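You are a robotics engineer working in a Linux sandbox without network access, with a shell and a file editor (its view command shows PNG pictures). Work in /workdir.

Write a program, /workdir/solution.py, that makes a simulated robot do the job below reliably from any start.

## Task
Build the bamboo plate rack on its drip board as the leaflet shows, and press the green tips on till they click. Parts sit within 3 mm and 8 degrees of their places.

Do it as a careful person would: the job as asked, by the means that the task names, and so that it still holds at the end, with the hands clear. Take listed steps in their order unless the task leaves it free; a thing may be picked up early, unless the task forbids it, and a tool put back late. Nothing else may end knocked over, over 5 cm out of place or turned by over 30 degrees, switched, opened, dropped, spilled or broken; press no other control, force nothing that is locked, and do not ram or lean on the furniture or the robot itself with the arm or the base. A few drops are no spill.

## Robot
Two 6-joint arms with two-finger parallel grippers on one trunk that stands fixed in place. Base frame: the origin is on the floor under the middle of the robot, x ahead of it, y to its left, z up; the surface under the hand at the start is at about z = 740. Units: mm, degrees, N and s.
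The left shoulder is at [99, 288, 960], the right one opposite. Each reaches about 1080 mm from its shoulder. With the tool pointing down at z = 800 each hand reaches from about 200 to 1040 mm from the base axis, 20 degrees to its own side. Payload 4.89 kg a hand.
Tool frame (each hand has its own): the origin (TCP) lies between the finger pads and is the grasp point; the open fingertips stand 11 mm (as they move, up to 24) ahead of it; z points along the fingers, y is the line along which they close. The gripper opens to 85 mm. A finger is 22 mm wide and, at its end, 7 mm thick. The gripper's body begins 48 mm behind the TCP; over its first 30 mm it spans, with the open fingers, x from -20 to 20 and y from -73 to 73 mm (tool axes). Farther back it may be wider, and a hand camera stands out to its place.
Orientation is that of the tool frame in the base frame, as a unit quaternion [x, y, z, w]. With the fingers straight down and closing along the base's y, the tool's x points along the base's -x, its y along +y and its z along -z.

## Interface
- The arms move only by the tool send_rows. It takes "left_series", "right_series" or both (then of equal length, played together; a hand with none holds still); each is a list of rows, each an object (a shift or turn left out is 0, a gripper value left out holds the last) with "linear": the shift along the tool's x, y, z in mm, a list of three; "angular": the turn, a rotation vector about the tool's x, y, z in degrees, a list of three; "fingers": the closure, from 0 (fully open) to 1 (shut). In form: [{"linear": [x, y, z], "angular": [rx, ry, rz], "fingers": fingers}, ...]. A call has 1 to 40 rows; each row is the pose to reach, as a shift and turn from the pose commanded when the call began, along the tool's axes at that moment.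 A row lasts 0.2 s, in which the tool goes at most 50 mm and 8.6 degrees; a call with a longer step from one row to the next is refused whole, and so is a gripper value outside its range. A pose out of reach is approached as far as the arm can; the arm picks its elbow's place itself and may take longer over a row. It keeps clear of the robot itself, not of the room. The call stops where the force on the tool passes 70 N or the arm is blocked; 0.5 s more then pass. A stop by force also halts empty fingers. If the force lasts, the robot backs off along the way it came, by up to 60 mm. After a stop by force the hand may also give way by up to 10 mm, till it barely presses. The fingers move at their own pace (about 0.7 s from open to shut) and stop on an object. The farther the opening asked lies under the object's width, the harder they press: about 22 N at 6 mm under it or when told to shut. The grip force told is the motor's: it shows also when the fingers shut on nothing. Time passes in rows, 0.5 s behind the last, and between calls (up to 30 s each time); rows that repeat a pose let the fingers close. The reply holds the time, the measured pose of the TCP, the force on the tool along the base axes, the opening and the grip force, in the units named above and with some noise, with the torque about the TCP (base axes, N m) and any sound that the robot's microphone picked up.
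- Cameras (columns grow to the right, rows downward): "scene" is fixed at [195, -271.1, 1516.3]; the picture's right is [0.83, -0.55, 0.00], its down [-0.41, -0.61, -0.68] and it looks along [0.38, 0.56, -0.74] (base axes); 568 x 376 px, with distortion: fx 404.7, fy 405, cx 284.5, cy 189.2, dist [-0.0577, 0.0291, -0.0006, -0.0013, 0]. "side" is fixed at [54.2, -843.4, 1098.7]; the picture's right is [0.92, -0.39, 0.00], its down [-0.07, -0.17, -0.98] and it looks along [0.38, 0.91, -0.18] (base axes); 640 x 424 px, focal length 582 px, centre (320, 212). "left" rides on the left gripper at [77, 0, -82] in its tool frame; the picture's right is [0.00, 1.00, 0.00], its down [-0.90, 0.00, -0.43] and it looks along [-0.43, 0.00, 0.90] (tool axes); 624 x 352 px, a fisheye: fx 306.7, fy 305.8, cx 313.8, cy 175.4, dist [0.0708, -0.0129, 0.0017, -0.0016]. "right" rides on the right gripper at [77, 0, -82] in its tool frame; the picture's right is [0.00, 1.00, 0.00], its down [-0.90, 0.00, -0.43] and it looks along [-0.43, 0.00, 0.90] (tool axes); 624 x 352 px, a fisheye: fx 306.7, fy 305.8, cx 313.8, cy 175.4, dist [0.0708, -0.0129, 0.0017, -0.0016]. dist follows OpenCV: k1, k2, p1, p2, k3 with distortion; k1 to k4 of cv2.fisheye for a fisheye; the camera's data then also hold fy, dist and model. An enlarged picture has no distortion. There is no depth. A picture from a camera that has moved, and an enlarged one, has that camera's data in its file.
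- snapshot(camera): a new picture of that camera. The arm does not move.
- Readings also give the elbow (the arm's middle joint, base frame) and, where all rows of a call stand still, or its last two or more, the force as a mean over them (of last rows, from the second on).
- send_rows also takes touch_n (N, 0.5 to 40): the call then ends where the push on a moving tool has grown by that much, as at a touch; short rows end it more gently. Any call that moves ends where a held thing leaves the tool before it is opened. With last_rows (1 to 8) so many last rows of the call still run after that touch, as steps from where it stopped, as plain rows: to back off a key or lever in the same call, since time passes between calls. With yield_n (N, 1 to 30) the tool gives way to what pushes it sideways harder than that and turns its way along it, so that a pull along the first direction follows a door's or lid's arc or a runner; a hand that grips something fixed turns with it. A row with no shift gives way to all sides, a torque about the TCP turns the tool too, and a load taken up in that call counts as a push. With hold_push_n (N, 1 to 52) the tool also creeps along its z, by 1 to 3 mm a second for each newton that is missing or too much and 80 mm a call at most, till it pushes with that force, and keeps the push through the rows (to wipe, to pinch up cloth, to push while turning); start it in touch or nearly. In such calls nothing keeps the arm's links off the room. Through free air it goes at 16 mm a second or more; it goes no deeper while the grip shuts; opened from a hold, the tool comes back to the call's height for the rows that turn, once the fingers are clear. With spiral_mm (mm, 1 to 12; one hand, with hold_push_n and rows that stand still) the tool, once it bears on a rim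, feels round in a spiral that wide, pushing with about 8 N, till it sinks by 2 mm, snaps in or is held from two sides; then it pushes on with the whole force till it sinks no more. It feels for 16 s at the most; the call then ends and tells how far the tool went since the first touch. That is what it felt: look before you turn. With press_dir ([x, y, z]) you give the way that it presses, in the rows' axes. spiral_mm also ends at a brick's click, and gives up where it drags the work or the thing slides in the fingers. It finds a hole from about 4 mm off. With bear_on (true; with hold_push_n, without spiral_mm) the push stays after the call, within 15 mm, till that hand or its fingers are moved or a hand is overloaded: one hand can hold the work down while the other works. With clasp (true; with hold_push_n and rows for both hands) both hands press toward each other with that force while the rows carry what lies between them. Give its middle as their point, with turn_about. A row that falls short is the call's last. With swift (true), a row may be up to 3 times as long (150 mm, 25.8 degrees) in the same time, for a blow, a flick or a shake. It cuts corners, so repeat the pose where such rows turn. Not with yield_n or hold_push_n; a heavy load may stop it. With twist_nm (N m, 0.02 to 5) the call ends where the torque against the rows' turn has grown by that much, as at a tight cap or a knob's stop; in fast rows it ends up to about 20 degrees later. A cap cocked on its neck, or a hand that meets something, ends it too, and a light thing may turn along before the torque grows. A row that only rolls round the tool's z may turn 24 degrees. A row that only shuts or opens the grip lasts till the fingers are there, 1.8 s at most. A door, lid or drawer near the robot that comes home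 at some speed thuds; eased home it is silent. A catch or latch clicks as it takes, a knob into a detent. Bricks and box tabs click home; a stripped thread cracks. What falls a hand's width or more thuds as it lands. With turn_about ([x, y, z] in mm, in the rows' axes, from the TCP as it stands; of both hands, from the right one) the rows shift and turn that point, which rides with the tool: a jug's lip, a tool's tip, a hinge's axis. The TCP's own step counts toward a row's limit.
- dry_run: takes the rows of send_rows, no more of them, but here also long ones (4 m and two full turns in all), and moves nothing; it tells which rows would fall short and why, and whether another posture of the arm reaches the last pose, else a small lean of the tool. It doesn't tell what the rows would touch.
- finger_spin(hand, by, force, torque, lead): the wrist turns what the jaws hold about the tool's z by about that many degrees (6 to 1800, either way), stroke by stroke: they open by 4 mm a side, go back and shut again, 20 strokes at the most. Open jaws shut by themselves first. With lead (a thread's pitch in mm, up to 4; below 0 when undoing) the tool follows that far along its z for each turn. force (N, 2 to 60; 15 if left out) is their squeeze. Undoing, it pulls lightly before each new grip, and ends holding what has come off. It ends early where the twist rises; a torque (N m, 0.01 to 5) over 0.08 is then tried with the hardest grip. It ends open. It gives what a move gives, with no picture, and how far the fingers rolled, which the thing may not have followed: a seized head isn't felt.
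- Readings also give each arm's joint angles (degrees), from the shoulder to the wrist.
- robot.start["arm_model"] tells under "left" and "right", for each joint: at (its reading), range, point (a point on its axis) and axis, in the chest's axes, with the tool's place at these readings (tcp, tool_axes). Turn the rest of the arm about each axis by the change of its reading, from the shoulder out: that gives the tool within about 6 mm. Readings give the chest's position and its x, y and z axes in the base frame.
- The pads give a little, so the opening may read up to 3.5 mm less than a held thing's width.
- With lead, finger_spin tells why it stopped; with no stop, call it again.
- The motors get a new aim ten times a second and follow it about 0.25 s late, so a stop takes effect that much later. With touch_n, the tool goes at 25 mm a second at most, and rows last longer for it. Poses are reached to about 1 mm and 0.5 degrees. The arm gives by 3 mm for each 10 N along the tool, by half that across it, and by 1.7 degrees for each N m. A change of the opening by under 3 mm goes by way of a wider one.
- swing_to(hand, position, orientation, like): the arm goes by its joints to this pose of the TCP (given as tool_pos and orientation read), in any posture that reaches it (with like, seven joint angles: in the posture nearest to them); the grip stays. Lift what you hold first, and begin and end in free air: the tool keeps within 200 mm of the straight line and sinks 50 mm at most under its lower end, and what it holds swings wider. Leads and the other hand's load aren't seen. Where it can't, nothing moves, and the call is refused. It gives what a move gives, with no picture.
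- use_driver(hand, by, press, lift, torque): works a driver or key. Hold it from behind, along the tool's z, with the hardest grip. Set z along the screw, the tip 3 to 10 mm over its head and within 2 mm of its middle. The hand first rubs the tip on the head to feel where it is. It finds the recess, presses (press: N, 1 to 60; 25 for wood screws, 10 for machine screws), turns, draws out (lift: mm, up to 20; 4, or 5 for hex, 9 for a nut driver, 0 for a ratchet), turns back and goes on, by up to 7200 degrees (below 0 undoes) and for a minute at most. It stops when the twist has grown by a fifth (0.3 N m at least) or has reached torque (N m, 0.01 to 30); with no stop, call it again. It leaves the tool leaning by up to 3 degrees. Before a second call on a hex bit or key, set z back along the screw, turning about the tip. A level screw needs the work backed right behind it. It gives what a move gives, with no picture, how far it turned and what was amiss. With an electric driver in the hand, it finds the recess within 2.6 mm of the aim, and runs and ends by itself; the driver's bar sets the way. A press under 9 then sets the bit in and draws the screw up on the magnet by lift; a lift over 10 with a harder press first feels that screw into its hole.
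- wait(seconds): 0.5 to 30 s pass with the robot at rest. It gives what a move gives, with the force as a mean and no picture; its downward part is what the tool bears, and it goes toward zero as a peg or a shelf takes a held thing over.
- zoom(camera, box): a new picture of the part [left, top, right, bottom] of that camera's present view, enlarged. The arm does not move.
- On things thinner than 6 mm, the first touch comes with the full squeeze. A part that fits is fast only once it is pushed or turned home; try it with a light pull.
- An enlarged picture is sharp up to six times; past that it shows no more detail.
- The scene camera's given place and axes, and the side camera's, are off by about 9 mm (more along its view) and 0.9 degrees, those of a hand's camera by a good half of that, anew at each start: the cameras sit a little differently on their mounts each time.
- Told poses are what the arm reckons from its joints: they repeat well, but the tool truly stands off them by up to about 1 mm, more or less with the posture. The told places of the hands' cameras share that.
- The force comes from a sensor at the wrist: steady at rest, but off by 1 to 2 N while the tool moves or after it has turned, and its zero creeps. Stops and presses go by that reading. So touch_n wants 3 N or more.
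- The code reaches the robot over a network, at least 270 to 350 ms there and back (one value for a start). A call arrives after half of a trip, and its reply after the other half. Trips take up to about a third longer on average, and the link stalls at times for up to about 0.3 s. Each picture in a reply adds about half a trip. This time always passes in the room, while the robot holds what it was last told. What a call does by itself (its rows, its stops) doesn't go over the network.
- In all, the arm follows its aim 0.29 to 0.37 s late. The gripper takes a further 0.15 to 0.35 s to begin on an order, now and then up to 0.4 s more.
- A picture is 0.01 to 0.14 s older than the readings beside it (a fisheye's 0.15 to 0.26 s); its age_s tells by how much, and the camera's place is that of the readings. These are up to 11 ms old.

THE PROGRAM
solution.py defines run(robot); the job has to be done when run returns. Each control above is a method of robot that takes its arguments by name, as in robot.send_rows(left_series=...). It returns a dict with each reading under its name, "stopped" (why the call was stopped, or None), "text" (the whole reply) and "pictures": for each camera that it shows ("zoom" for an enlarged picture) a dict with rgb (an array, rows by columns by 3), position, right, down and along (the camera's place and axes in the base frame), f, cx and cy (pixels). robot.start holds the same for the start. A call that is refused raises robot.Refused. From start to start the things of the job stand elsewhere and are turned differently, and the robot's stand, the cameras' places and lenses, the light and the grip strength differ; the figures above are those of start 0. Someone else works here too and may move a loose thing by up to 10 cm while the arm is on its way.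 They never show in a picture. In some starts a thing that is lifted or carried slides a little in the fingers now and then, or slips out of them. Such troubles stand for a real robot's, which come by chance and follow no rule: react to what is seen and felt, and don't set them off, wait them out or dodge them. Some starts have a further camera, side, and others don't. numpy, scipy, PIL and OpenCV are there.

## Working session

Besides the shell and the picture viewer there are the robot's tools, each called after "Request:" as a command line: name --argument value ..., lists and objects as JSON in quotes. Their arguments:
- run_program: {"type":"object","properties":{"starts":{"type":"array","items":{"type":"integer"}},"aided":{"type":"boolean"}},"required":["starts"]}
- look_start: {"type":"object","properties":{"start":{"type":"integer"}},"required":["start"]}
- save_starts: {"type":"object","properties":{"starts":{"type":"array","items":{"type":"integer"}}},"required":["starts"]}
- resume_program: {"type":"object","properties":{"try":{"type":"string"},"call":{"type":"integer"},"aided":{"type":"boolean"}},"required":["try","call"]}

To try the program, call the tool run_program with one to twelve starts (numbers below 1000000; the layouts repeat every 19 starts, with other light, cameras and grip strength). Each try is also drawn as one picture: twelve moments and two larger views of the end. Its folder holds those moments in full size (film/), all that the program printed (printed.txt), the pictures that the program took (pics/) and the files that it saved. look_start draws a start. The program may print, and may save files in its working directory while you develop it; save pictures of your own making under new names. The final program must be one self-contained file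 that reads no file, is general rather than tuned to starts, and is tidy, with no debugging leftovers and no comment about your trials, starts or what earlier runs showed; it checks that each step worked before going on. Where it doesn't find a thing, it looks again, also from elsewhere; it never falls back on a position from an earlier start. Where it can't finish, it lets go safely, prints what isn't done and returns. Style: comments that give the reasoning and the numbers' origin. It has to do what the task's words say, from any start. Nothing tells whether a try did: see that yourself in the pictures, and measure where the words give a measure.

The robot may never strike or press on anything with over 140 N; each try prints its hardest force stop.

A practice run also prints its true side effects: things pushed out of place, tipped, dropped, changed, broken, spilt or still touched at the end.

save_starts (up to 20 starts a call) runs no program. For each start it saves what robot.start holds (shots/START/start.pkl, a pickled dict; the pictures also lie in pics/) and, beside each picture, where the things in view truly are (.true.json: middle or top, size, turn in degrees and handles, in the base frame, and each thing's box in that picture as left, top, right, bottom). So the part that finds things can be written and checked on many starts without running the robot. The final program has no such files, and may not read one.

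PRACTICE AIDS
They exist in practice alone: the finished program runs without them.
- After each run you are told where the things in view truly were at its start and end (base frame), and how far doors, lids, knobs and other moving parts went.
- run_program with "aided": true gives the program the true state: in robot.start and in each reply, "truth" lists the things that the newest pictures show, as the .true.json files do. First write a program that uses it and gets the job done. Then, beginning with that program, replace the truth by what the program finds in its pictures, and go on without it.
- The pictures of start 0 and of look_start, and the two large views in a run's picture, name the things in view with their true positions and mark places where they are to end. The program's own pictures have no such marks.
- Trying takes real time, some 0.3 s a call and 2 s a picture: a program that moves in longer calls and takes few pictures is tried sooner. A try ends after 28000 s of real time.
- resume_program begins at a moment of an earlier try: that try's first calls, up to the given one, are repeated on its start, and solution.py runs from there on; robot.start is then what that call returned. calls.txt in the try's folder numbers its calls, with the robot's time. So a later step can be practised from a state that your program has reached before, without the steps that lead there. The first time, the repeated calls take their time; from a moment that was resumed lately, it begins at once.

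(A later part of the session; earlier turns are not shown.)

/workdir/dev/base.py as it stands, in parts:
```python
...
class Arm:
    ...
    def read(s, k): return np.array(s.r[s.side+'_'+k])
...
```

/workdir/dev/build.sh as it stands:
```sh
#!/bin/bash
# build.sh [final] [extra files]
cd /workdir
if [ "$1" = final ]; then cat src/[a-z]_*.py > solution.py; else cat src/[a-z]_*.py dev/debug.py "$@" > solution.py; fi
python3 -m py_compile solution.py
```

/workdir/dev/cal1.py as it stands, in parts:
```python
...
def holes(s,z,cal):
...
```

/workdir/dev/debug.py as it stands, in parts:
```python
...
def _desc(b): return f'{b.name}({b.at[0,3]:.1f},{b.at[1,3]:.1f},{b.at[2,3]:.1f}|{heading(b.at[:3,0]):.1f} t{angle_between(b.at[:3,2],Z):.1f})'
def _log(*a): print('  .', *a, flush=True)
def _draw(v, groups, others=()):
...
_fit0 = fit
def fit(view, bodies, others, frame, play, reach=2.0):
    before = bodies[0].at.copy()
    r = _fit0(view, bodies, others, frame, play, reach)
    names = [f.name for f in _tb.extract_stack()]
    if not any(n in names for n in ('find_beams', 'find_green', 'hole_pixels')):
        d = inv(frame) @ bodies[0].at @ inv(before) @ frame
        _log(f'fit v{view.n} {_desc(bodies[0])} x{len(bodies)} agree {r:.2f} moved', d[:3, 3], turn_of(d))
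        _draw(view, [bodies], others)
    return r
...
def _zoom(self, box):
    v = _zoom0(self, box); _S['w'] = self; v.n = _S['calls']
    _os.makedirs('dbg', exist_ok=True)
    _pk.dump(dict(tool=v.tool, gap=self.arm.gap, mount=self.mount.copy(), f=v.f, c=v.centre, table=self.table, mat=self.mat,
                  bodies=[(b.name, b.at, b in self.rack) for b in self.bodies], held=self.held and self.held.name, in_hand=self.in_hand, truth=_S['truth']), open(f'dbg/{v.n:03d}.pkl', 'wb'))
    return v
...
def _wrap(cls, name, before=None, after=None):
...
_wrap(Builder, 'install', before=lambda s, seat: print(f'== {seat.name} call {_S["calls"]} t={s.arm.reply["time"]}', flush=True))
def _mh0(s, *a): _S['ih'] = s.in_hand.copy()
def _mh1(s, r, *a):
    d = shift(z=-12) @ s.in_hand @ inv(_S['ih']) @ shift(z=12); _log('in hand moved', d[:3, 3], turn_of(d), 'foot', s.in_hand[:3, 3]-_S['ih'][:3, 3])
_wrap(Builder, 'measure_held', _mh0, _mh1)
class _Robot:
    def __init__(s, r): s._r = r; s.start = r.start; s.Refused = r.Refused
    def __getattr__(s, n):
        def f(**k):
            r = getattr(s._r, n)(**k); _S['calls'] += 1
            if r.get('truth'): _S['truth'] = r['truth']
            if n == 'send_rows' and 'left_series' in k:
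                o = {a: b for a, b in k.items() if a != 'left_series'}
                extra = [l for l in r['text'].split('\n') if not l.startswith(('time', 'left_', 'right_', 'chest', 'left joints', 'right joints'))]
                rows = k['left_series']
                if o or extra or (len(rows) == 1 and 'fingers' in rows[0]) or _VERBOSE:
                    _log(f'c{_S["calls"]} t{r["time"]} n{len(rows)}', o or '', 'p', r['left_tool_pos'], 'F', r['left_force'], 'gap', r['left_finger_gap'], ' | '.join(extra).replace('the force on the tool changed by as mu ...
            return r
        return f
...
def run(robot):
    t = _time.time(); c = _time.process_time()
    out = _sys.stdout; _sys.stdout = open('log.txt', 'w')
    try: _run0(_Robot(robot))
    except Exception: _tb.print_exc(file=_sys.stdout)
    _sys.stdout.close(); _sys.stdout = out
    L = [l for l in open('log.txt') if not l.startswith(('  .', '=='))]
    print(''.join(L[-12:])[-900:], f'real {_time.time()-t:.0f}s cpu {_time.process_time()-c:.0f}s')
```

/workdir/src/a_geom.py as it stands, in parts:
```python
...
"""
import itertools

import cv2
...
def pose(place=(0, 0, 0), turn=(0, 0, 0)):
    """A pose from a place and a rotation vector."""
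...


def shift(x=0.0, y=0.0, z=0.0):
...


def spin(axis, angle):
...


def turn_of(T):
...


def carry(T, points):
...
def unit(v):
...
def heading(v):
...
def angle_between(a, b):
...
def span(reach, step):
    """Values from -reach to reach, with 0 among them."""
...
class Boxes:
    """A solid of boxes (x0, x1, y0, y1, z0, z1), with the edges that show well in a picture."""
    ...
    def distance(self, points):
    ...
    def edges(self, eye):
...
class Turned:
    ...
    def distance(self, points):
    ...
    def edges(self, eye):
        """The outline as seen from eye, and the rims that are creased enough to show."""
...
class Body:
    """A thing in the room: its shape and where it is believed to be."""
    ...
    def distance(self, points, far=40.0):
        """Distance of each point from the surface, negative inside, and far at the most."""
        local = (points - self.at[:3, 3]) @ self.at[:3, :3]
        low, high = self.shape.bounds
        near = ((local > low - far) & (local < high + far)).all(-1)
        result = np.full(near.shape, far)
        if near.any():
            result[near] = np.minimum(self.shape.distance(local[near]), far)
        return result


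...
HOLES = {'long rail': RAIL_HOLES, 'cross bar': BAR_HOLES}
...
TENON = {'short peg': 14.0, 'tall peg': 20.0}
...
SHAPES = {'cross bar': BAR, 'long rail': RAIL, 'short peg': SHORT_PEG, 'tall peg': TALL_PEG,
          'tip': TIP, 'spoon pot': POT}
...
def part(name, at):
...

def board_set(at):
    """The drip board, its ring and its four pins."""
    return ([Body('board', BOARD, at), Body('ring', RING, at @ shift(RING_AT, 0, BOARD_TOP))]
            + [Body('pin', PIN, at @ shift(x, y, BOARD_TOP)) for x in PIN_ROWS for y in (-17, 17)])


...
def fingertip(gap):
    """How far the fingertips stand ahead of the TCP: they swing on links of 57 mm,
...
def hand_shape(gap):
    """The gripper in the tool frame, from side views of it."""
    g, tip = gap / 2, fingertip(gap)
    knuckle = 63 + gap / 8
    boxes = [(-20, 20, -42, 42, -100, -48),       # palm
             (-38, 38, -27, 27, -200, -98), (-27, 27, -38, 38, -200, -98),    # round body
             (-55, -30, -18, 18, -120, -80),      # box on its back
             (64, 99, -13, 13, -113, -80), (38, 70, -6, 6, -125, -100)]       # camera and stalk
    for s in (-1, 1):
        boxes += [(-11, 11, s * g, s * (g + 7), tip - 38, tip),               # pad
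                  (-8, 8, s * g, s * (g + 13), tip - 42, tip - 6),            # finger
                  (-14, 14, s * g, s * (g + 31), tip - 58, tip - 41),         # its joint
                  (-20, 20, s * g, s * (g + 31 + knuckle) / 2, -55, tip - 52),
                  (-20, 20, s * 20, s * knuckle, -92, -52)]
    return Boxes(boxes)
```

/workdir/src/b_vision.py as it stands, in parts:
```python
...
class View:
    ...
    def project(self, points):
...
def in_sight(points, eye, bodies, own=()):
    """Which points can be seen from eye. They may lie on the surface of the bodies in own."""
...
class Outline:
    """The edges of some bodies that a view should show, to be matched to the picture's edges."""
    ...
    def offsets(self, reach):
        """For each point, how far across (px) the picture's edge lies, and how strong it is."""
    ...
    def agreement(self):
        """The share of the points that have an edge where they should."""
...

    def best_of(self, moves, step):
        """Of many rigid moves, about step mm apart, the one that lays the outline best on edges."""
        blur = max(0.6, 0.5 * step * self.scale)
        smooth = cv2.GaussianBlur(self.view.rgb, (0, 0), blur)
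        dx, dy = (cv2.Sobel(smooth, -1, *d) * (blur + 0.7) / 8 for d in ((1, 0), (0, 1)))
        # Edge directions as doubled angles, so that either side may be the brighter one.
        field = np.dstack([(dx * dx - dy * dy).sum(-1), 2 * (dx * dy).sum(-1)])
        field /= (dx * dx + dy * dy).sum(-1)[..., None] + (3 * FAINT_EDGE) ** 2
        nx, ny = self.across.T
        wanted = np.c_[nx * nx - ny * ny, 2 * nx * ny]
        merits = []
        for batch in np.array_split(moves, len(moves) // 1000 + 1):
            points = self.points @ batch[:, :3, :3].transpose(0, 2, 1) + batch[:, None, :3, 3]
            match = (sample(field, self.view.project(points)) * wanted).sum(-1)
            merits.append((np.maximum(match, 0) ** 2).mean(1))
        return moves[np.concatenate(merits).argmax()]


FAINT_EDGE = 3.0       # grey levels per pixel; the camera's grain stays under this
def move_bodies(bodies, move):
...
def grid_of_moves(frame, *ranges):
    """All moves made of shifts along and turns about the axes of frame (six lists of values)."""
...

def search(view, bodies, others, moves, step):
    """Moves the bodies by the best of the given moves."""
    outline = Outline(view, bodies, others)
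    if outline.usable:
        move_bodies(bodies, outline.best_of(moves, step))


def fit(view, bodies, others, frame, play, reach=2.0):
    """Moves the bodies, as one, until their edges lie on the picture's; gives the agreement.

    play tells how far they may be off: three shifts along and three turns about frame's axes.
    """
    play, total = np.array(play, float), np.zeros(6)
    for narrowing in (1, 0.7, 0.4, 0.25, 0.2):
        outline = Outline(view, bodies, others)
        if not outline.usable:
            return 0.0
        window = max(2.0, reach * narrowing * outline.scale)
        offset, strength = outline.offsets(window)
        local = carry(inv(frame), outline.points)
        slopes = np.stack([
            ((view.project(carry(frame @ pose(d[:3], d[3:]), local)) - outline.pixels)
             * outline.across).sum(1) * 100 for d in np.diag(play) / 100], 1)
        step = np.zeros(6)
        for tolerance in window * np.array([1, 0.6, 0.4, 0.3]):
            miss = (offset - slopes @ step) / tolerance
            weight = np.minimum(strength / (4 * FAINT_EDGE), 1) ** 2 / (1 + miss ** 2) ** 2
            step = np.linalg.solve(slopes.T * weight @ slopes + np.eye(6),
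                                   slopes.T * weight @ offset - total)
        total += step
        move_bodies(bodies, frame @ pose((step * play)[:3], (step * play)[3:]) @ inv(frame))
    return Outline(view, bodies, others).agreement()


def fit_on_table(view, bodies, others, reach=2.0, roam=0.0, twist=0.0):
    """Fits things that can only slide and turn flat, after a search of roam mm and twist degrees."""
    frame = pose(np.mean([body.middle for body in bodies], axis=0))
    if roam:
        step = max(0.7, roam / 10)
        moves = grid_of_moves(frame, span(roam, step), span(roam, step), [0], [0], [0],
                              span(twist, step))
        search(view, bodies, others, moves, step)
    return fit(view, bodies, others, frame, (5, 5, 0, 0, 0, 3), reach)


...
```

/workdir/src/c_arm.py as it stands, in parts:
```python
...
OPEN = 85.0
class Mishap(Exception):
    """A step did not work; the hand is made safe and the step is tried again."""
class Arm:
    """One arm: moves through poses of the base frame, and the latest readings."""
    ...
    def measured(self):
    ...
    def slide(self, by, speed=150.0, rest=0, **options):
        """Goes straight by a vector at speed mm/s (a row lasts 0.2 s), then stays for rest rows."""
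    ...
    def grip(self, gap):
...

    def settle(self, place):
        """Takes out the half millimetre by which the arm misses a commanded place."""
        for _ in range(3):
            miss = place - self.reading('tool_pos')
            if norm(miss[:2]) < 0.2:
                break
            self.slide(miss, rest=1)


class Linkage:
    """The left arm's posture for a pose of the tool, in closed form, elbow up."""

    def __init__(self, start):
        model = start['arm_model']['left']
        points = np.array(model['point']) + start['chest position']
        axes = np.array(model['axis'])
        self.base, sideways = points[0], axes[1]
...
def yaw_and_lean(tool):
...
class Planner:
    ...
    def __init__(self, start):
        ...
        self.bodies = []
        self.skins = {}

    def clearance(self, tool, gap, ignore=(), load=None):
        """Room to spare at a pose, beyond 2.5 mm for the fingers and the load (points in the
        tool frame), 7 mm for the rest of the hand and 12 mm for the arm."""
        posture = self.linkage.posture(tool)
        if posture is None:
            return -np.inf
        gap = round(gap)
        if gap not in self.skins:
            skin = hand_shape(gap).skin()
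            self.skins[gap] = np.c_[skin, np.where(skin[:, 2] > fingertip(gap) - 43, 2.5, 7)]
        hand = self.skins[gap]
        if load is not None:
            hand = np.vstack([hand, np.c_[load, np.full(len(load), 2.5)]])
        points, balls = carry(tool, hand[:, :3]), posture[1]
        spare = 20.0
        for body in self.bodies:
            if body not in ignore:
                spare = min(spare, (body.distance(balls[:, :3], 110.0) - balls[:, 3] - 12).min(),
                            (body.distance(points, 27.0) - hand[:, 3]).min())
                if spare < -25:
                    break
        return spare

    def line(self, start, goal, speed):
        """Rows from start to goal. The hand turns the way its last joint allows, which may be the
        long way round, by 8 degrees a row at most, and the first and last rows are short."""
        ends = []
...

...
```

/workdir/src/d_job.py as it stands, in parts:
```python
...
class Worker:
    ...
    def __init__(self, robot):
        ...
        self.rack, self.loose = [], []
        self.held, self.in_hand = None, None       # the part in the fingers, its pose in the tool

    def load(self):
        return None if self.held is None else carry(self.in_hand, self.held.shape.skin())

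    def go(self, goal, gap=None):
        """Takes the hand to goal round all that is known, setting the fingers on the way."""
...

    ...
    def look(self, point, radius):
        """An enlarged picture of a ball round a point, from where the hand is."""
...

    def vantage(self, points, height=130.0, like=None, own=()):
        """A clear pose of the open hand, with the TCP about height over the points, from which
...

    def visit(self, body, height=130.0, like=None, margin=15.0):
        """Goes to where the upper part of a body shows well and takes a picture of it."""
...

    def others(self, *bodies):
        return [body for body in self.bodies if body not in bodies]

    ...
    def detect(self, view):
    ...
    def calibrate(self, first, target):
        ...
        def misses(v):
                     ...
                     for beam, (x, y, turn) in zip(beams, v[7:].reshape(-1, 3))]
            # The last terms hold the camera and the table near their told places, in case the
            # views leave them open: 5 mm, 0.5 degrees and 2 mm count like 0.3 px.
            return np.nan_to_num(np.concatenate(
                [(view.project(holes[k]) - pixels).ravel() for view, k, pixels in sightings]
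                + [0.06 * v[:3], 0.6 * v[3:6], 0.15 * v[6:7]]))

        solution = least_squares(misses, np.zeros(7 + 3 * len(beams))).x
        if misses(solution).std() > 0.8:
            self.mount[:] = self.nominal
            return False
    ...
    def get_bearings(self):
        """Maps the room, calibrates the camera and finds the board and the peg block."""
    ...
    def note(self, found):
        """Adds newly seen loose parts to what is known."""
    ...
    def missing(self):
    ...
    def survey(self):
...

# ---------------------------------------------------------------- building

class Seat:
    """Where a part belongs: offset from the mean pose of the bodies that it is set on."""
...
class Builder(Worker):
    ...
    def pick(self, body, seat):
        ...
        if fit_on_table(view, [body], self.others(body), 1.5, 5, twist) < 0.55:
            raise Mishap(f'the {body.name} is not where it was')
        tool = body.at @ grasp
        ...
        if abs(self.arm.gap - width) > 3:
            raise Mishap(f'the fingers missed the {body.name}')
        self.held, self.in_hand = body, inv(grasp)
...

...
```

View /workdir/runs/009_start9/film.png

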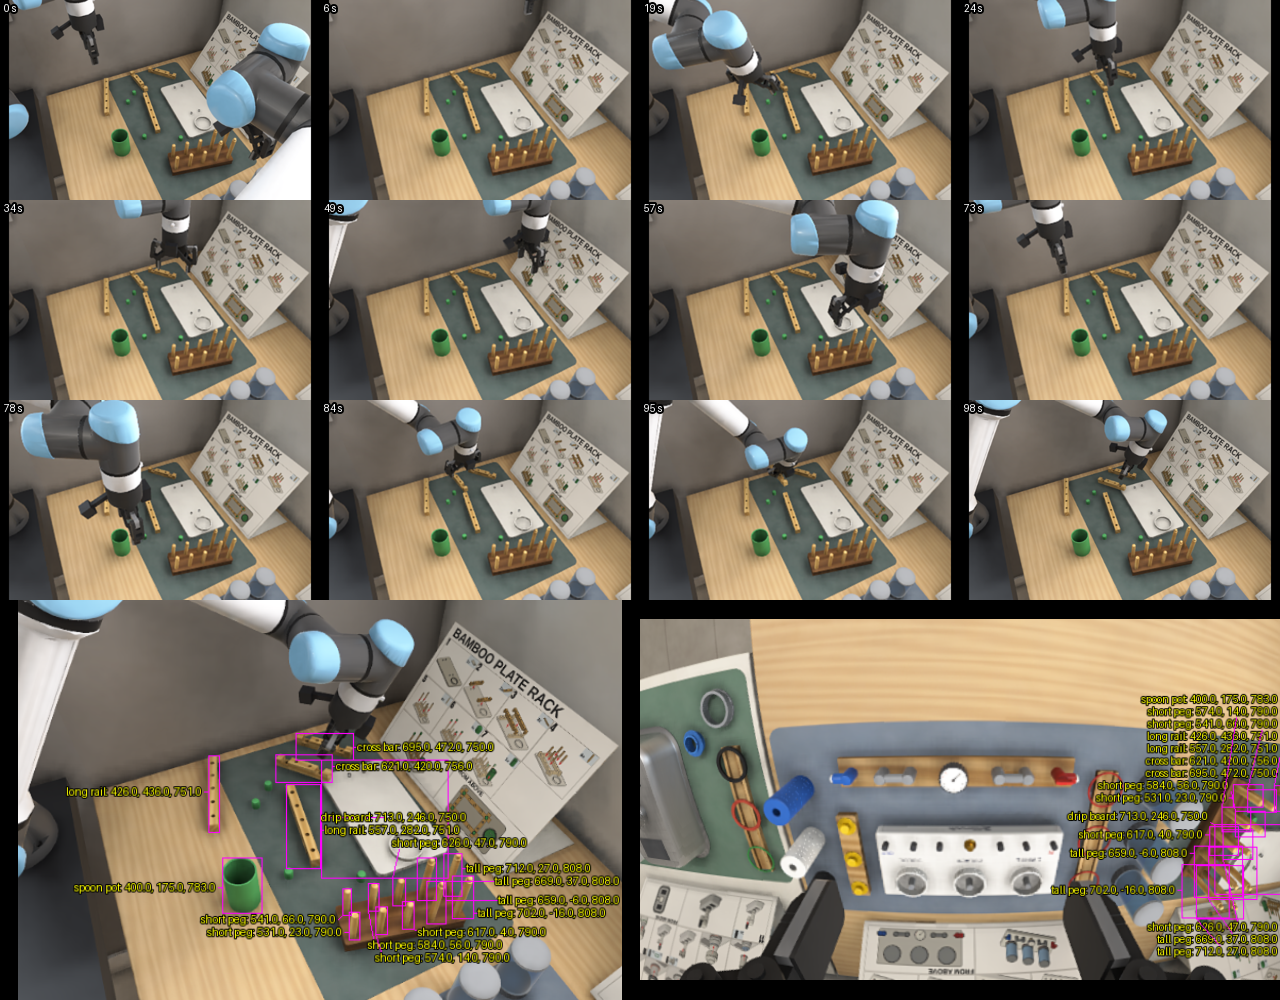

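Request:
run_program --starts '[28,47]' --aided true

```text
start 28: the program ran to its end; ended at 91 s after 44 calls; force stops 0; side effects: dr foot is still touched; picture: runs/010_start28/film.png
truly, at the start (base frame, mm): drip board middle [713.0, 246.0, 750.0], turned -93.0 degrees; cross bar middle [695.0, 472.0, 750.0], turned -48.0 degrees; long rail middle [426.0, 436.0, 751.0], turned 74.0 degrees; cross bar middle [580.0, 466.0, 750.0], turned -83.0 degrees; long rail middle [557.0, 282.0, 751.0], turned -99.0 degrees; short peg middle [541.0, 66.0, 790.0], turned -103.0 degrees; short peg middle [531.0, 23.0, 790.0], turned -103.0 degrees; short peg middle [584.0, 56.0, 790.0], turned -103.0 degrees; short peg middle [574.0, 14.0, 790.0], turned -103.0 degrees; short peg middle [626.0, 47.0, 790.0], turned -103.0 degrees; short peg middle [617.0, 4.0, 790.0], turned -103.0 degrees; tall peg middle [669.0, 37.0, 808.0], turned -103.0 degrees; tall peg middle [659.0, -6.0, 808.0], turned -103.0 degrees; tall peg middle [712.0, 27.0, 808.0], turned -103.0 degrees; tall peg middle [702.0, -16.0, 808.0], turned -103.0 degrees; spoon pot middle [400.0, 175.0, 783.0], turned 165.0 degrees
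truly, at the end (base frame, mm): drip board middle [713.0, 246.0, 750.0], turned -93.0 degrees; cross bar middle [695.0, 472.0, 750.0], turned -48.0 degrees; long rail middle [426.0, 436.0, 751.0], turned 74.0 degrees; cross bar middle [605.0, 449.0, 750.0], turned -84.0 degrees; long rail middle [557.0, 282.0, 751.0], turned -99.0 degrees; short peg middle [541.0, 66.0, 790.0], turned -103.0 degrees; short peg middle [531.0, 23.0, 790.0], turned -103.0 degrees; short peg middle [584.0, 56.0, 790.0], turned -103.0 degrees; short peg middle [574.0, 14.0, 790.0], turned -103.0 degrees; short peg middle [626.0, 47.0, 790.0], turned -103.0 degrees; short peg middle [617.0, 4.0, 790.0], turned -103.0 degrees; tall peg middle [669.0, 37.0, 808.0], turned -103.0 degrees; tall peg middle [659.0, -6.0, 808.0], turned -103.0 degrees; tall peg middle [712.0, 27.0, 808.0], turned -103.0 degrees; tall peg middle [702.0, -16.0, 808.0], turned -103.0 degrees; spoon pot middle [400.0, 175.0, 783.0], turned 165.0 degrees
  File "solution.py", line 1184, in build
    bars = [self.install(Seat('cross bar', pins[k:k + 2],
            ~~~~~~~~~~~~^^^^^^^^^^^^^^^^^^^^^^^^^^^^^^^^^
                              lambda k=k: pins[k].at @ shift(y=17) @ spin(Z, 90), 12)) for k in (0, 2)]
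                              ^^^^^^^^^^^^^^^^^^^^^^^^^^^^^^^^^^^^^^^^^^^^^^^^^^^^^^^^
  File "solution.py", line 1249, in f
    r = f0(self, *a, **k)
  File "solution.py", line 1179, in install
    put = self.pick(options[0], seat)
  File "solution.py", line 1120, in pick
    raise Mishap('the fingers met something')
<run_path>.Mishap: the fingers met something
 real 112s cpu 14s

start 47: the program ran to its end; ended at 91 s after 44 calls; force stops 0; side effects: dr foot is still touched; picture: runs/010_start47/film.png
truly, at the start (base frame, mm): drip board middle [713.0, 247.0, 750.0], turned -93.0 degrees; cross bar middle [695.0, 472.0, 750.0], turned -48.0 degrees; long rail middle [426.0, 437.0, 751.0], turned 74.0 degrees; cross bar middle [580.0, 466.0, 750.0], turned -83.0 degrees; long rail middle [557.0, 282.0, 751.0], turned -99.0 degrees; short peg middle [541.0, 67.0, 790.0], turned -103.0 degrees; short peg middle [531.0, 24.0, 790.0], turned -103.0 degrees; short peg middle [584.0, 57.0, 790.0], turned -103.0 degrees; short peg middle [574.0, 14.0, 790.0], turned -103.0 degrees; short peg middle [626.0, 47.0, 790.0], turned -103.0 degrees; short peg middle [617.0, 4.0, 790.0], turned -103.0 degrees; tall peg middle [669.0, 37.0, 808.0], turned -103.0 degrees; tall peg middle [659.0, -6.0, 808.0], turned -103.0 degrees; tall peg middle [712.0, 27.0, 808.0], turned -103.0 degrees; tall peg middle [702.0, -16.0, 808.0], turned -103.0 degrees; spoon pot middle [400.0, 175.0, 783.0], turned 165.0 degrees
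truly, at the end (base frame, mm): drip board middle [713.0, 247.0, 750.0], turned -93.0 degrees; cross bar middle [695.0, 472.0, 750.0], turned -48.0 degrees; long rail middle [426.0, 437.0, 751.0], turned 74.0 degrees; cross bar middle [609.0, 438.0, 750.0], turned -82.0 degrees; long rail middle [557.0, 282.0, 751.0], turned -99.0 degrees; short peg middle [541.0, 67.0, 790.0], turned -103.0 degrees; short peg middle [531.0, 24.0, 790.0], turned -103.0 degrees; short peg middle [584.0, 57.0, 790.0], turned -103.0 degrees; short peg middle [574.0, 14.0, 790.0], turned -103.0 degrees; short peg middle [626.0, 47.0, 790.0], turned -103.0 degrees; short peg middle [617.0, 4.0, 790.0], turned -103.0 degrees; tall peg middle [669.0, 37.0, 808.0], turned -103.0 degrees; tall peg middle [659.0, -6.0, 808.0], turned -103.0 degrees; tall peg middle [712.0, 27.0, 808.0], turned -103.0 degrees; tall peg middle [702.0, -16.0, 808.0], turned -103.0 degrees; spoon pot middle [400.0, 175.0, 783.0], turned 165.0 degrees
  File "solution.py", line 1184, in build
    bars = [self.install(Seat('cross bar', pins[k:k + 2],
            ~~~~~~~~~~~~^^^^^^^^^^^^^^^^^^^^^^^^^^^^^^^^^
                              lambda k=k: pins[k].at @ shift(y=17) @ spin(Z, 90), 12)) for k in (0, 2)]
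                              ^^^^^^^^^^^^^^^^^^^^^^^^^^^^^^^^^^^^^^^^^^^^^^^^^^^^^^^^
  File "solution.py", line 1249, in f
    r = f0(self, *a, **k)
  File "solution.py", line 1179, in install
    put = self.pick(options[0], seat)
  File "solution.py", line 1120, in pick
    raise Mishap('the fingers met something')
<run_path>.Mishap: the fingers met something
 real 113s cpu 14s
```

```bash
cd /workdir && for r in 010_start28 010_start47; do grep -n 'calib' runs/$r/log.txt; sed -n '/== cross/,/Traceback/p' runs/$r/log.txt; done; grep '  \. c[0-9]' runs/009_start9/log.txt | head -14
```

```text
10:  . calib True [ 3.77  2.22 -4.03] [ 0.18  0.04 -0.03] table 740.08
== cross bar call 37 t=77.6
  . c38 t82.5 n15  p [581.7, 421.0, 843.9] F [2.1, -3.3, 1.3] gap 85.3 
  . fit v40 cross bar(580.2,465.9,740.1|-83.3 t0.0) x1 agree 1.00 moved [ 0.14 -0.1   0.  ] [ 0.   0.  -0.1]
  . c41 t86.4 n4  p [581.5, 455.8, 817.9] F [1.5, -3.6, -0.1] gap 40.3 
  . c42 t87.8 n2  p [581.2, 455.8, 792.5] F [2.4, -3.6, -0.6] gap 40.3 
  . c43 t88.9 n1  p [581.2, 455.8, 792.5] F [2.1, -3.4, -0.1] gap 40.3 
  . c44 t90.5 n5 {'touch_n': 6} p [581.4, 455.9, 785.1] F [-0.1, -0.2, 1.5] gap 40.3 stopped in row 4 (left hand): TOUCH
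Traceback (most recent call last):
10:  . calib True [ 0.8  -3.78  1.67] [0.18 0.51 0.77] table 739.51
== cross bar call 37 t=77.8
  . c38 t82.6 n15  p [580.7, 420.0, 843.7] F [-3.4, -0.3, 1.6] gap 85.2 
  . fit v40 cross bar(578.7,466.4,739.5|-83.2 t0.0) x1 agree 1.00 moved [0.28 0.15 0.  ] [ 0.  0. -0.]
  . c41 t86.5 n4  p [580.3, 455.8, 817.6] F [-2.8, -0.6, 1.5] gap 40.3 
  . c42 t87.9 n2  p [580.4, 455.6, 792.8] F [-3.4, -0.6, 1.6] gap 40.3 
  . c43 t89.0 n1  p [579.9, 456.6, 791.6] F [-3.2, -0.6, 1.7] gap 40.3 
  . c44 t90.7 n5 {'touch_n': 6} p [580.6, 456.4, 784.4] F [-0.1, 0.0, 0.7] gap 40.3 stopped in row 4 (left hand): TOUCH
Traceback (most recent call last):
```

```bash
cd /workdir && python3 - <<'E'
s=open('src/d_job.py').read()
a=s.index("\n\n# ---------------------------------------------------------------- building")
open('src/d_job.py','w').write(s[:a])
E
cat > src/e_build.py <<'E'


# ---------------------------------------------------------------- gripping

Hold = collections.namedtuple('Hold', 'point axis width spare depth cost')
Grasp = collections.namedtuple('Grasp', 'tool width opening cost firm')
MAKESHIFT = 30         # a hold of this cost only serves to bring a part to a better place
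AMPLE = 8.0            # room to spare beyond this is no better


def holds_of(body):
    """Where the pads may hold a part: a point and the closing axis in the part's frame, the width
    there, how much wider the fingers come, and how far under the point they may reach."""
    if body.name not in HOLES:
        up = body.at[2, :3]
        headings = range(0, 180, 15) if abs(up[2]) > 0.9 else [heading(up) + 90]
        width, spare, depth, heights = {
            'short peg': (12, 12, 16, (63, 45, 25)), 'tall peg': (12, 12, 13, (104, 70, 35)),
            'tip': (17, 14, 7, (9,)), 'spoon pot': (56, 18, 16, (66, 45, 20))}[body.name]
        return [Hold(z * Z, carry(spin(Z, a), X), width, spare, depth, cost)
                for z, cost in zip(heights, (0, 20, MAKESHIFT)) for a in headings]
    half, _, top = body.shape.bounds[1]
    holds = []
    for x in (0, -20, 20, half - 10, 10 - half, *((-50, 50) if body.name == 'long rail' else ())):
        cost = abs(x) / 2 if abs(x) <= 20 else MAKESHIFT + abs(x) / 4
        holds += [Hold((x, 0, 10), Y, 18, spare, 8, cost + more) for spare, more in ((20, 0), (9, 8))]
        holds.append(Hold((x, 0, top / 2), Z, top, 14, 8, MAKESHIFT + cost))
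        # Along the wall the hand has to lean sideways; the beam then rolls a little in the grip.
        holds += [Hold((x, 0, 10), carry(spin(X, roll), Y), 20, 10, 1, 2 * MAKESHIFT + cost + abs(roll))
                  for roll in (-20, -10, 10, 20)]
    if body.name == 'cross bar' and body.at[2, 2] > 0.9:
        # Lengthwise, with the fingers in the notches: the hand can then lean away from the wall.
        holds.append(Hold((0, 0, 16), X, 65.4, 6, 4.5, 10))
        holds += [Hold((x, 0, 16), X, 13.7, 6, 4.5, MAKESHIFT + 20) for x in (-58.15, 58.15)]
    return holds


def grasps_of(body):
    """All ways to grip a part as it lies, as poses of the tool in the part's frame."""
    grasps = []
    for hold in holds_of(body):
        point, axis = carry(body.at, hold.point), body.at[:3, :3] @ hold.axis
        if abs(axis[2]) > 0.5:
            continue
        # The fingertips stay 2.5 mm above the part's underside, and so above what it lies on.
        below = np.arange(0, hold.depth + 2.6, 0.5)
        depth = below[body.distance(point - np.outer(below, Z)) < 0.1].max() - 2.5
        for side, pitch in itertools.product((axis, -axis), (0, 10, 20, 30, 38, 45, 52, 60)):
            ahead = unit(np.cross(Z, side))
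            frame = pose(point)
            frame[:3, :3] = np.c_[ahead, side, np.cross(ahead, side)]
            # A pad, 22 wide, leans on its lower corner; its cut at the point's level is centred.
            p = np.radians(max(pitch, 0.01))
            corner = (depth * np.tan(p) - min(depth / np.tan(p), 22 / np.cos(p) - depth * np.tan(p))) / 2
            # Drawn back, the other corner stays off the table when the part is turned over.
            for sign, back in itertools.product((1, -1) if pitch else (1,),
                                                (0, 10) if pitch == 45 else (0,)):
                tool = (frame @ shift(sign * (corner - back), 0, depth) @ spin(Y, sign * pitch)
                        @ shift(sign * 11, 0, -fingertip(hold.width)))
                # Leaning one way brings the camera over the part, the other way down beside it.
                cost = hold.cost + pitch * (0.3 if sign > 0 else 0.45) + 2 * back
                grasps.append(Grasp(inv(body.at) @ tool, hold.width, hold.width + hold.spare, cost,
                                    hold.cost < MAKESHIFT and not back))
    return grasps


def turns_of(name):
    """The turns about its z that leave a part looking the same."""
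    return [spin(Z, a) for a in range(0, 360, 180 if name in HOLES else 15)]


# ---------------------------------------------------------------- building

# A part's place in the rack: locate() gives its pose from those of the guides it is set on,
# and it meets them depth mm above that.
Seat = collections.namedtuple('Seat', 'name guides locate depth')


class Builder(Worker):
    """Picks parts up and sets them into the rack."""

    def room_for(self, tool, gap, ignore=()):
        """Room to spare for the hand as it comes straight down to a pose; negative if none."""
        if angle_between(tool[:3, 2], -Z) > 62 or self.planner.clearance(tool, gap, ignore) < 0:
            return -1.0
        return min(AMPLE, *(self.planner.clearance(shift(z=up) @ tool, gap, ignore)
                            for up in (7, 25, 50)))

    def wrist_travel(self, start, goal):
        postures = [self.planner.linkage.posture(tool) for tool in (start, goal)]
        return abs(postures[0][0] - postures[1][0]) / 40 if all(postures) else 10.0

    def best_place(self, places, grasp, start):
        """Of the poses in which a part may be put, the best for this grasp, and its merit."""
        best = None, -np.inf
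        for cost, k in sorted((self.wrist_travel(start, at @ grasp.tool), k) for k, at in enumerate(places)):
            if AMPLE - cost <= best[1]:
                break
            room = self.room_for(places[k] @ grasp.tool, grasp.opening)
            if room >= 0 and room - cost > best[1]:
                best = places[k], room - cost
        return best

    def spare_places(self, name):
        """Lists of poses at the clearest spot of the table, those nearest to upright first."""
        spots = carry(self.mat, list(itertools.product(range(-270, -40, 15), range(-200, 130, 15), [12])))
        room = np.min([body.distance(spots, 115.0) for body in self.bodies[1:]], axis=0)
        spot = spots[np.argmax(room - norm(spots - carry(self.mat, (-130, 0, 0)), axis=1) / 20)]
        for rank in resting_poses(name):
            places = [pose((*spot[:2], self.table), a * Z) @ rest for rest in rank for a in range(0, 360, 20)]
            skin = SHAPES[name].skin()
            yield [at for at in places
                   if all(body.distance(carry(at, skin)).min() > 8 for body in self.bodies[1:])]

    def plan(self, body, seat):
        """A grasp and where it takes the part: to its seat (None) if any grasp can, else to a
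        spare place, where it lies clear or better turned."""
        grasps = [(grasp.cost + self.wrist_travel(self.arm.aim, body.at @ grasp.tool), grasp)
                  for grasp in grasps_of(body)]
        grasps.sort(key=lambda option: option[0])

        @functools.cache
        def room_at_part(k):
            tool, gap = body.at @ grasps[k][1].tool, grasps[k][1].opening
            if body.distance(carry(tool, hand_skin(round(gap))[:, :3])).min() < 1:
                return -1.0
            return self.room_for(tool, gap)

        seated = [seat.locate() @ turn for turn in turns_of(body.name)]
        with self.without(body):
            for places in itertools.chain([seated], self.spare_places(body.name)):
                best, most = None, -np.inf
                for k, (cost, grasp) in enumerate(grasps):
                    if 2 * AMPLE - cost < most + 2:
                        break
                    if (grasp.firm or places is not seated) and room_at_part(k) >= 0:
                        place, merit = self.best_place(places, grasp, body.at @ grasp.tool)
                        if merit + room_at_part(k) - cost > most:
                            best, most = (grasp, place), merit + room_at_part(k) - cost
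                if best:
                    return best[0], None if places is seated else best[1]
        raise Mishap(f'there is no room to grip the {body.name}')

    def pick(self, body, grasp):
        arm = self.arm
        tool = body.at @ grasp.tool
        skin = carry(body.at, body.shape.skin())
        rise = max(skin[:, 2].max() - carry(tool, 24 * Z)[2], 15) + 25
        self.go(shift(z=rise) @ tool, grasp.opening)
        # A last look from close by, for the part may have been moved since it was seen.
        if not self.confirm(self.look_at(body), body):
            self.forget(body)
            raise Mishap(f'the {body.name} is not where it was')
        tool = body.at @ grasp.tool
        arm.play([shift(z=rise - 14) @ tool])
        if arm.slide((14 - rise) * Z, 25, touch_n=5):
            if arm.measured[2, 3] > tool[2, 3] + 2.5:
                raise Mishap(f'the fingers met something at the {body.name}')
            arm.slide(2 * Z)
        arm.grip(0)
        if abs(arm.gap - grasp.width) > 4:
            arm.grip(grasp.opening)
            raise Mishap(f'the fingers missed the {body.name}')
        self.forget(body)
        # The closing fingers centre the part between them.
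        off = carry(inv(tool), arm.measured[:3, 3])
        self.held, self.grasp = body, grasp._replace(tool=grasp.tool @ shift(off[0], 0, off[2]))
        self.must(arm.slide(30 * Z, 60))

    def measure_held(self, view):
        """Finds how the part sits between the pads: it can only slide and turn in their plane."""
        body = self.held
        body.at = view.tool @ inv(self.grasp.tool)
        pads = view.tool @ shift(z=12)
        merit = fit([view], [body], self.bodies, pads, (1, 0.3, 1, 0.3, 0.7, 0.3), 1.2)
        if merit < 0.7:
            moves = grid_of_moves(pads, span(12, 1), [0], span(14, 1), [0], span(16, 1), [0])
            search([view], [body], self.bodies, moves, 1)
            merit = fit([view], [body], self.bodies, pads, (2, 0.3, 2, 0.3, 2, 0.3), 1.5)
        if merit < 0.5:
            raise Mishap(f'the {body.name} does not show in the fingers as it should')
        self.grasp = self.grasp._replace(tool=inv(body.at) @ view.tool)

    def hover(self, seat, place):
        """A pose near the seat from which the camera sees past the held part to the guides."""
        best, most = None, -np.inf
        for up, x, y in itertools.product((20, 45, 130), (0, -30, -70), (0, -35, 35)):
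            if 0.8 - up / 400 - np.hypot(x, y) / 250 <= most:
                continue
            tool = place @ self.grasp.tool
            aside = tool[:3, :2] @ (x, y)
            tool = shift(*aside[:2], seat.depth + up) @ tool
            if self.planner.clearance(tool, self.arm.gap, load=self.load()) < 3:
                continue
            eye = (tool @ self.mount)[:3, 3]
            marks = np.vstack([carry(guide.at, guide.shape.edges(carry(inv(guide.at), eye))[:, :3])
                               for guide in seat.guides])
            marks = marks[part(seat.name, place).distance(marks) < 30]
            seen = in_sight(marks, eye, [Body('hand', hand_shape(self.arm.gap), tool),
                                         part(seat.name, tool @ inv(self.grasp.tool)),
                                         *self.others(*seat.guides)])
            merit = min(seen.mean(), 0.8) - up / 400 - np.hypot(x, y) / 250
            if merit > most:
                best, most = tool, merit
        if best is None:
            raise Mishap(f'there is no room over the place of the {seat.name}')
        return best

    def line_up(self, seat):
        """Measures the held part and its guides in one picture, so that the errors of the camera
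        and the arm drop out; gives the tool's pose for the part at home."""
        turns = [seat.locate() @ turn for turn in turns_of(seat.name)]
        place, _ = self.best_place(turns, self.grasp, self.arm.aim)
        if place is None:
            raise Mishap(f'the {seat.name} cannot be set in as it is held')
        turn = inv(seat.locate()) @ place
        self.go(self.hover(seat, place))
        self.held.at = self.arm.aim @ inv(self.grasp.tool)
        foot = carry(place, self.held.shape.skin())
        foot = foot[foot[:, 2] < place[2, 3] + 25]
        view = self.look_over(np.vstack([foot, carry(self.held.at, self.held.shape.skin())]), 20)
        self.measure_held(view)
        # A tall peg can lean in its hole; the other guides can only lie a little aside.
        play = (0, 0, 0, 1.5, 1.5, 0) if seat.name == 'tip' else (3, 3, 0, 0, 0, 0.2)
        frame = seat.guides[0].at if seat.name == 'tip' else pose(place[:3, 3])
        if fit([view], seat.guides, [self.held, *self.others(*seat.guides)], frame, play, 3) < 0.45:
            raise Mishap(f'the place of the {seat.name} does not show as it should')
        return seat.locate() @ turn @ self.grasp.tool

    def set_in(self, seat):
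        arm, body = self.arm, self.held
        home = self.line_up(seat)
        above = shift(z=seat.depth + 3) @ home
        self.go(shift(z=8) @ above)
        arm.settle(above, inv(self.grasp.tool)[:3, 3])
        arm.slide(-(seat.depth + 6) * Z, 10, touch_n=5)
        if arm.measured[2, 3] > home[2, 3] + 2:
            arm.press(15, spiral_mm=3)
        arm.press(25 if seat.name == 'tip' else 12)
        short = arm.measured[2, 3] - home[2, 3]
        print(f'  . short {short:.1f}')
        if short > 2:
            raise Mishap(f'the {seat.name} stopped {short:.0f} mm short of home')
        self.let_go(seat.locate())
        self.rack.append(body)
        view = self.look_at(body)
        fit([view], [body], self.others(body), body.at,
            (0, 0, 0, 1.5, 1.5, 0) if body.name in TENON else (2, 2, 0, 0, 0, 0.3), 2.5)

    def let_go(self, at):
        body, self.held = self.held, None
        self.arm.grip(self.grasp.opening)
        body.at = at
        self.bodies.append(body)
        top = carry(at, body.shape.skin())[:, 2].max()
        self.arm.slide((max(top - carry(self.arm.aim, 24 * Z)[2], 15) + 25) * Z, 100)

    def put_down(self, place):
        body = self.held
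        self.go(shift(z=25) @ place @ self.grasp.tool)
        self.arm.slide(-28 * Z, 15, touch_n=4)
        self.let_go(place)
        self.loose.append(body)

    def recover(self):
        """Lifts the hand clear after a mishap, and takes note if the part has fallen."""
        self.arm.aim = self.arm.measured
        if self.held and self.arm.gap < self.grasp.width - 5:
            self.last_seen, self.held = self.arm.aim[:3, 3], None
        self.arm.slide(30 * Z, 60)

    def install(self, seat):
        for _ in range(10):
            try:
                if self.held is None:
                    body = self.next_part(seat.name)
                    grasp, place = self.plan(body, seat)
                    self.pick(body, grasp)
                    if place is not None:
                        self.put_down(place)
                        continue
                self.set_in(seat)
                return self.rack[-1]
            except Mishap as mishap:
                print(f'{seat.name}: {mishap}; trying again')
                self.recover()
        raise Mishap(f'a {seat.name} could not be set in')

    def build(self):
        _, ring, *pins = self.rack

        def bar_seat(pair):
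            return Seat('cross bar', pair, lambda: pair[0].at @ shift(y=17) @ spin(Z, 90), 12)

        def rail_seat(side):
            def locate():
                a, b = (carry(bar.at, (side * 42, 0, 0)) for bar in bars)
                return pose((a + b) / 2, heading(b - a) * Z)
            return Seat('long rail', bars, locate, 20)

        def peg_seat(name, rail, x):
            return Seat(name, [rail], lambda: rail.at @ shift(x, 0, 22 - TENON[name]), TENON[name])

        def tip_seat(peg):
            return Seat('tip', [peg], lambda: pose(carry(peg.at, 119 * Z)), 9)

        bars = [self.install(bar_seat(pair)) for pair in (pins[:2], pins[2:])]
        # The far side first, so that the hand need not reach over what it has built.
        sides = sorted((-1, 1), key=lambda side: -rail_seat(side).locate()[0, 3])
        rails = [self.install(rail_seat(side)) for side in sides]
        for rail, x in itertools.product(rails, (-38, 0, 38)):
            self.install(peg_seat('short peg', rail, x))
        posts = [self.install(peg_seat('tall peg', rail, x)) for rail in rails for x in (-76, 76)]
        for peg in posts:
            self.install(tip_seat(peg))
        self.install(Seat('spoon pot', [ring], lambda: ring.at, 11))


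def run(robot):
    right = Arm(robot, 'right')
    right.slide(np.array([450, -450, 1080]) - right.aim[:3, 3], 230)
    builder = Builder(robot)
    builder.get_bearings()
    builder.survey()
    builder.build()
E
python3 - <<'E'
import re
def sub(path, pairs):
    s=open(path).read()
    for a,b in pairs:
        assert a in s, (path,a)
        s=s.replace(a,b)
    open(path,'w').write(s)
sub('src/a_geom.py',[("import itertools\n","import collections\nimport contextlib\nimport functools\nimport itertools\n"),
("def board_set(at):",'''def resting_poses(name):
    """The poses in which a part can lie on a level surface, in groups: upright, a quarter turn
    of the gripping hand from that, and two such turns from it. A peg cannot stand by itself."""
    if name in HOLES:
        groups = [[0 * X], [90 * Y, -90 * Y], [90 * X, -90 * X, 180 * X]]
    else:
        groups = [[90 * Y]] if name in TENON else [[0 * X], [90 * Y], [180 * Y]]
    low, high = SHAPES[name].bounds
    return [[shift(z=abs(pose(turn=turn)[2, :3]) @ (high - low) / 2) @ pose(turn=turn) @ pose(-(low + high) / 2)
             for turn in group] for group in groups]


def board_set(at):'''),
("""        local = (points - self.at[:3, 3]) @ self.at[:3, :3]
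        low, high = self.shape.bounds
""","""        local = (points - self.at[:3, 3]) @ self.at[:3, :3]
        low, high = self.shape.bounds
"""),
("    return Boxes(boxes)\n",'''    return Boxes(boxes)


@functools.cache
def hand_skin(gap):
    """Points on the gripper, each with the room that it is to keep: 2 mm for the fingers, which
    are placed by sight, and 6 mm for the rest."""
    skin = hand_shape(gap).skin()
    return np.c_[skin, np.where(skin[:, 2] > fingertip(gap) - 40, 2, 6)]
''')])
s=open('src/b_vision.py').read()
a=s.index("    def best_of"); b=s.index("        blur = max(0.6")
s=s[:a]+'''    def merits(self, moves, step):
        """For many rigid moves, about step mm apart, how well each lays the outline on edges."""
'''+s[b:]
s=s.replace("        return moves[np.concatenate(merits).argmax()]","        return np.concatenate(merits)")
a=s.index("def search("); b=s.index("def fit_on_table")
s=s[:a]+'''def outlines(views, bodies, others):
    return [outline for outline in (Outline(view, bodies, others) for view in views) if outline.usable]


def search(views, bodies, others, moves, step):
    """Moves the bodies by the best of the given moves."""
    merits = [outline.merits(moves, step) for outline in outlines(views, bodies, others)]
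    if merits:
        move_bodies(bodies, moves[sum(merits).argmax()])


def fit(views, bodies, others, frame, play, reach=2.0):
    """Moves the bodies, as one, until their edges lie on the pictures'; gives the agreement.

    play tells how far they may be off: three shifts along and three turns about frame's axes.
    """
    play, total = np.array(play, float), np.zeros(6)
    for narrowing in (1, 0.7, 0.4, 0.25, 0.2):
        rows = []
        for outline in outlines(views, bodies, others):
            window = max(2.0, reach * narrowing * outline.scale)
            local = carry(inv(frame), outline.points)
            slopes = [((outline.view.project(carry(frame @ pose(d[:3], d[3:]), local)) - outline.pixels)
                       * outline.across).sum(1) * 100 for d in np.diag(play) / 100]
            rows.append(np.column_stack([*outline.offsets(window), np.full(len(local), window), *slopes]))
        if not rows:
            return 0.0
        rows = np.vstack(rows)
        (offset, strength, window), slopes, step = rows.T[:3], rows[:, 3:], np.zeros(6)
        for tolerance in (1, 0.6, 0.4, 0.3):
            miss = (offset - slopes @ step) / (tolerance * window)
            weight = np.minimum(strength / (4 * FAINT_EDGE), 1) ** 2 / (1 + miss ** 2) ** 2
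            step = np.linalg.solve(slopes.T * weight @ slopes + np.eye(6),
                                   slopes.T * weight @ offset - total)
        total += step
        move_bodies(bodies, frame @ pose((step * play)[:3], (step * play)[3:]) @ inv(frame))
    return float(np.mean([outline.agreement() for outline in outlines(views, bodies, others)] or 0))


'''+s[b:]
s=s.replace("search(view, ","search([view], ").replace(" fit(view, "," fit([view], ")
open('src/b_vision.py','w').write(s)

s=open('src/c_arm.py').read()
a=s.index("    def settle("); b=s.index("class Linkage")
s=s[:a]+'''    def press(self, force, **options):
        """Pushes straight down until the force is reached."""
        return self.play([self.aim] * 6, hold_push_n=force, press_dir=(-self.aim[2, :3]).tolist(), **options)

    def settle(self, goal, point):
        """Goes to a pose close by, and takes out the half millimetre by which the arm misses it
        at a point of the tool frame."""
        self.play([goal] * 2)
        for _ in range(3):
            miss = carry(goal, point) - carry(self.measured, point)
            twist = turn_of(goal @ inv(self.measured))[2]
            if norm(miss[:2]) < 0.2 and abs(twist) < 0.15:
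                break
            pivot = pose(carry(goal, point))
            self.play([pivot @ pose(miss, twist * Z) @ inv(pivot) @ self.aim] * 2)


'''+s[b:]
a=s.index("        self.skins = {}"); b=s.index("    def line(")
s=s[:a]+'''
    def clearance(self, tool, gap, ignore=(), load=None):
        """Room to spare at a pose, beyond what the hand keeps, 2.5 mm for the load (points in the
        tool frame) and 12 mm for the arm."""
        posture = self.linkage.posture(tool)
        if posture is None:
            return -np.inf
        hand = hand_skin(round(gap))
        if load is not None:
            hand = np.vstack([hand, np.c_[load, np.full(len(load), 2.5)]])
        points, balls = carry(tool, hand[:, :3]), posture[1]
        low, high = points.min(0), points.max(0)
        spare = 20.0
        for body in self.bodies:
            if body in ignore:
                continue
            middle, size = body.middle, norm(np.subtract(*body.shape.bounds)) / 2
            if norm(balls[:, :3] - middle, axis=1).min() < size + 110:
                spare = min(spare, (body.distance(balls[:, :3], 110.0) - balls[:, 3] - 12).min())
            if norm(middle - np.clip(middle, low, high)) < size + 26:
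                spare = min(spare, (body.distance(points, 26.0) - hand[:, 3]).min())
            if spare < -25:
                break
        return spare

'''+s[b:]
open('src/c_arm.py','w').write(s)

sub('src/d_job.py',[("""        self.held, self.in_hand = None, None       # the part in the fingers, its pose in the tool
""","""        self.held, self.grasp = None, None         # the part in the fingers, and how it is held
        self.last_seen = None                      # where a part went missing
"""),
("carry(self.in_hand, self.held.shape.skin())","carry(inv(self.grasp.tool), self.held.shape.skin())"),
("    def go(self, goal",'''    @staticmethod
    def must(stop):
        if stop:
            raise Mishap(stop)

    def go(self, goal'''),
("    def vantage(self",'''    def look_over(self, points, margin):
        """An enlarged picture that takes in the points, with margin mm round them."""
        eye = (self.arm.measured @ self.mount)[:3, 3]
        rays, far = unit(points - eye), norm(points - eye, axis=1).mean()
        middle = unit(rays.min(0) + rays.max(0))
        return self.look(eye + far * middle, far * np.tan(np.arccos((rays @ middle).min())) + margin)

    def look_at(self, body):
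        return self.look_over(carry(body.at, body.shape.skin()), 15)

    def confirm(self, view, body):
        """Fits a loose part anew; False if it is not within a few mm of where it was."""
        twist = 2 if body.name in HOLES or body.at[2, 2] < 0.9 else 0
        return fit_on_table(view, [body], self.others(body), 1.5, 4, twist) > 0.55

    def forget(self, body):
        self.loose.remove(body)
        self.bodies.remove(body)
        self.last_seen = body.middle

    @contextlib.contextmanager
    def without(self, body):
        """Leaves a body out of the planning for a while."""
        self.bodies.remove(body)
        try:
            yield
        finally:
            self.bodies.append(body)

    def next_part(self, name):
        """The nearest loose part of a kind; one that is missing is searched for first."""
        if self.missing() and self.last_seen is not None:
            point = np.r_[self.last_seen[:2], self.table + 30]
            self.go(self.vantage(point[None], 200, None, self.bodies[2:]), OPEN)
            self.note(self.detect(self.look(point, 190)))
        self.survey()
        parts = [body for body in self.loose if body.name == name]
        if not parts:
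            raise Mishap(f'no {name} is to be found')
        return min(parts, key=lambda body: body.middle[0])

    def vantage(self'''),
("""            return np.nan_to_num(np.concatenate(
                [(view.project(holes[k]) - pixels).ravel() for view, k, pixels in sightings]
                + [0.06 * v[:3], 0.6 * v[3:6], 0.15 * v[6:7]]))

        solution = least_squares(misses, np.zeros(7 + 3 * len(beams))).x
""","""            return np.nan_to_num(np.concatenate(
                [(view.project(holes[k] + sway[views.index(view)]) - pixels).ravel()
                 for view, k, pixels in sightings]
                + [0.06 * v[:3], 0.6 * v[3:6], 0.4 * v[6:7], 1.5 * sway.ravel()]))

        solution = least_squares(misses, np.zeros(7 + 3 * len(beams) + 3 * len(views))).x
"""),
("""            # The last terms hold the camera and the table near their told places, in case the
            # views leave them open: 5 mm, 0.5 degrees and 2 mm count like 0.3 px.
""","""            sway = v[-3 * len(views):].reshape(-1, 3)      # the arm's own error in each posture
            # The last terms hold things near their told places. Like 0.3 px count: 5 mm and
            # 0.5 degrees of the camera, 0.75 mm of the table and 0.2 mm of sway.
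"""),
])
s=open('src/d_job.py').read()
a=s.index("    def visit("); b=s.index("    def others(")
open('src/d_job.py','w').write(s[:a]+s[b:])
sub('dev/debug.py',[("def fit(view, bodies, others, frame, play, reach=2.0):\n","def fit(views, bodies, others, frame, play, reach=2.0):\n    view = views[0]\n"),
("_fit0(view, bodies","_fit0(views, bodies"),("        _draw(view, [bodies], others)","        for v in views: _draw(v, [bodies], others)"),
("in_hand=self.in_hand","in_hand=self.grasp and inv(self.grasp.tool)"),
("_S['ih'] = s.in_hand.copy()","_S['ih'] = inv(s.grasp.tool)"),("    d = shift(z=-12) @ s.in_hand","    s.in_hand = inv(s.grasp.tool); d = shift(z=-12) @ s.in_hand"),
("class _Robot:","""def _pl(s, r, body, seat):
    g = r[0]; t = body.at @ g.tool; y, l = yaw_and_lean(t)
    _log('plan', _desc(body), f'w{g.width} cost {g.cost:.0f} yaw {y:.0f} lean', l[:2].round(), 'at', g.tool[:3, 3].round(1), 'to', 'seat' if r[1] is None else _desc(part(body.name, r[1])))
_wrap(Builder, 'plan', after=_pl)
_wrap(Builder, 'line_up', after=lambda s, r, seat: _log('home', r[:3, 3], 'yaw', round(yaw_and_lean(r)[0], 2), 'seat', _desc(part(seat.name, seat.locate()))))
class _Robot:"""),
("'p', r['left_tool_pos'], 'F'","'p', r['left_tool_pos'], 'y%.2f' % yaw_and_lean(pose(turn=Rotation.from_quat(r['left_orientation']).as_rotvec(degrees=True)))[0], 'F'"),
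("if a != 'left_series'}","if a not in ('left_series', 'press_dir')}"),
("_tb.print_exc(file=_sys.stdout)","print(''.join(_tb.format_exc().splitlines(True)[-4:]))"),
])
E
dev/build.sh dev/x.py && python3 --version
```

```text
Python 3.13.15
```

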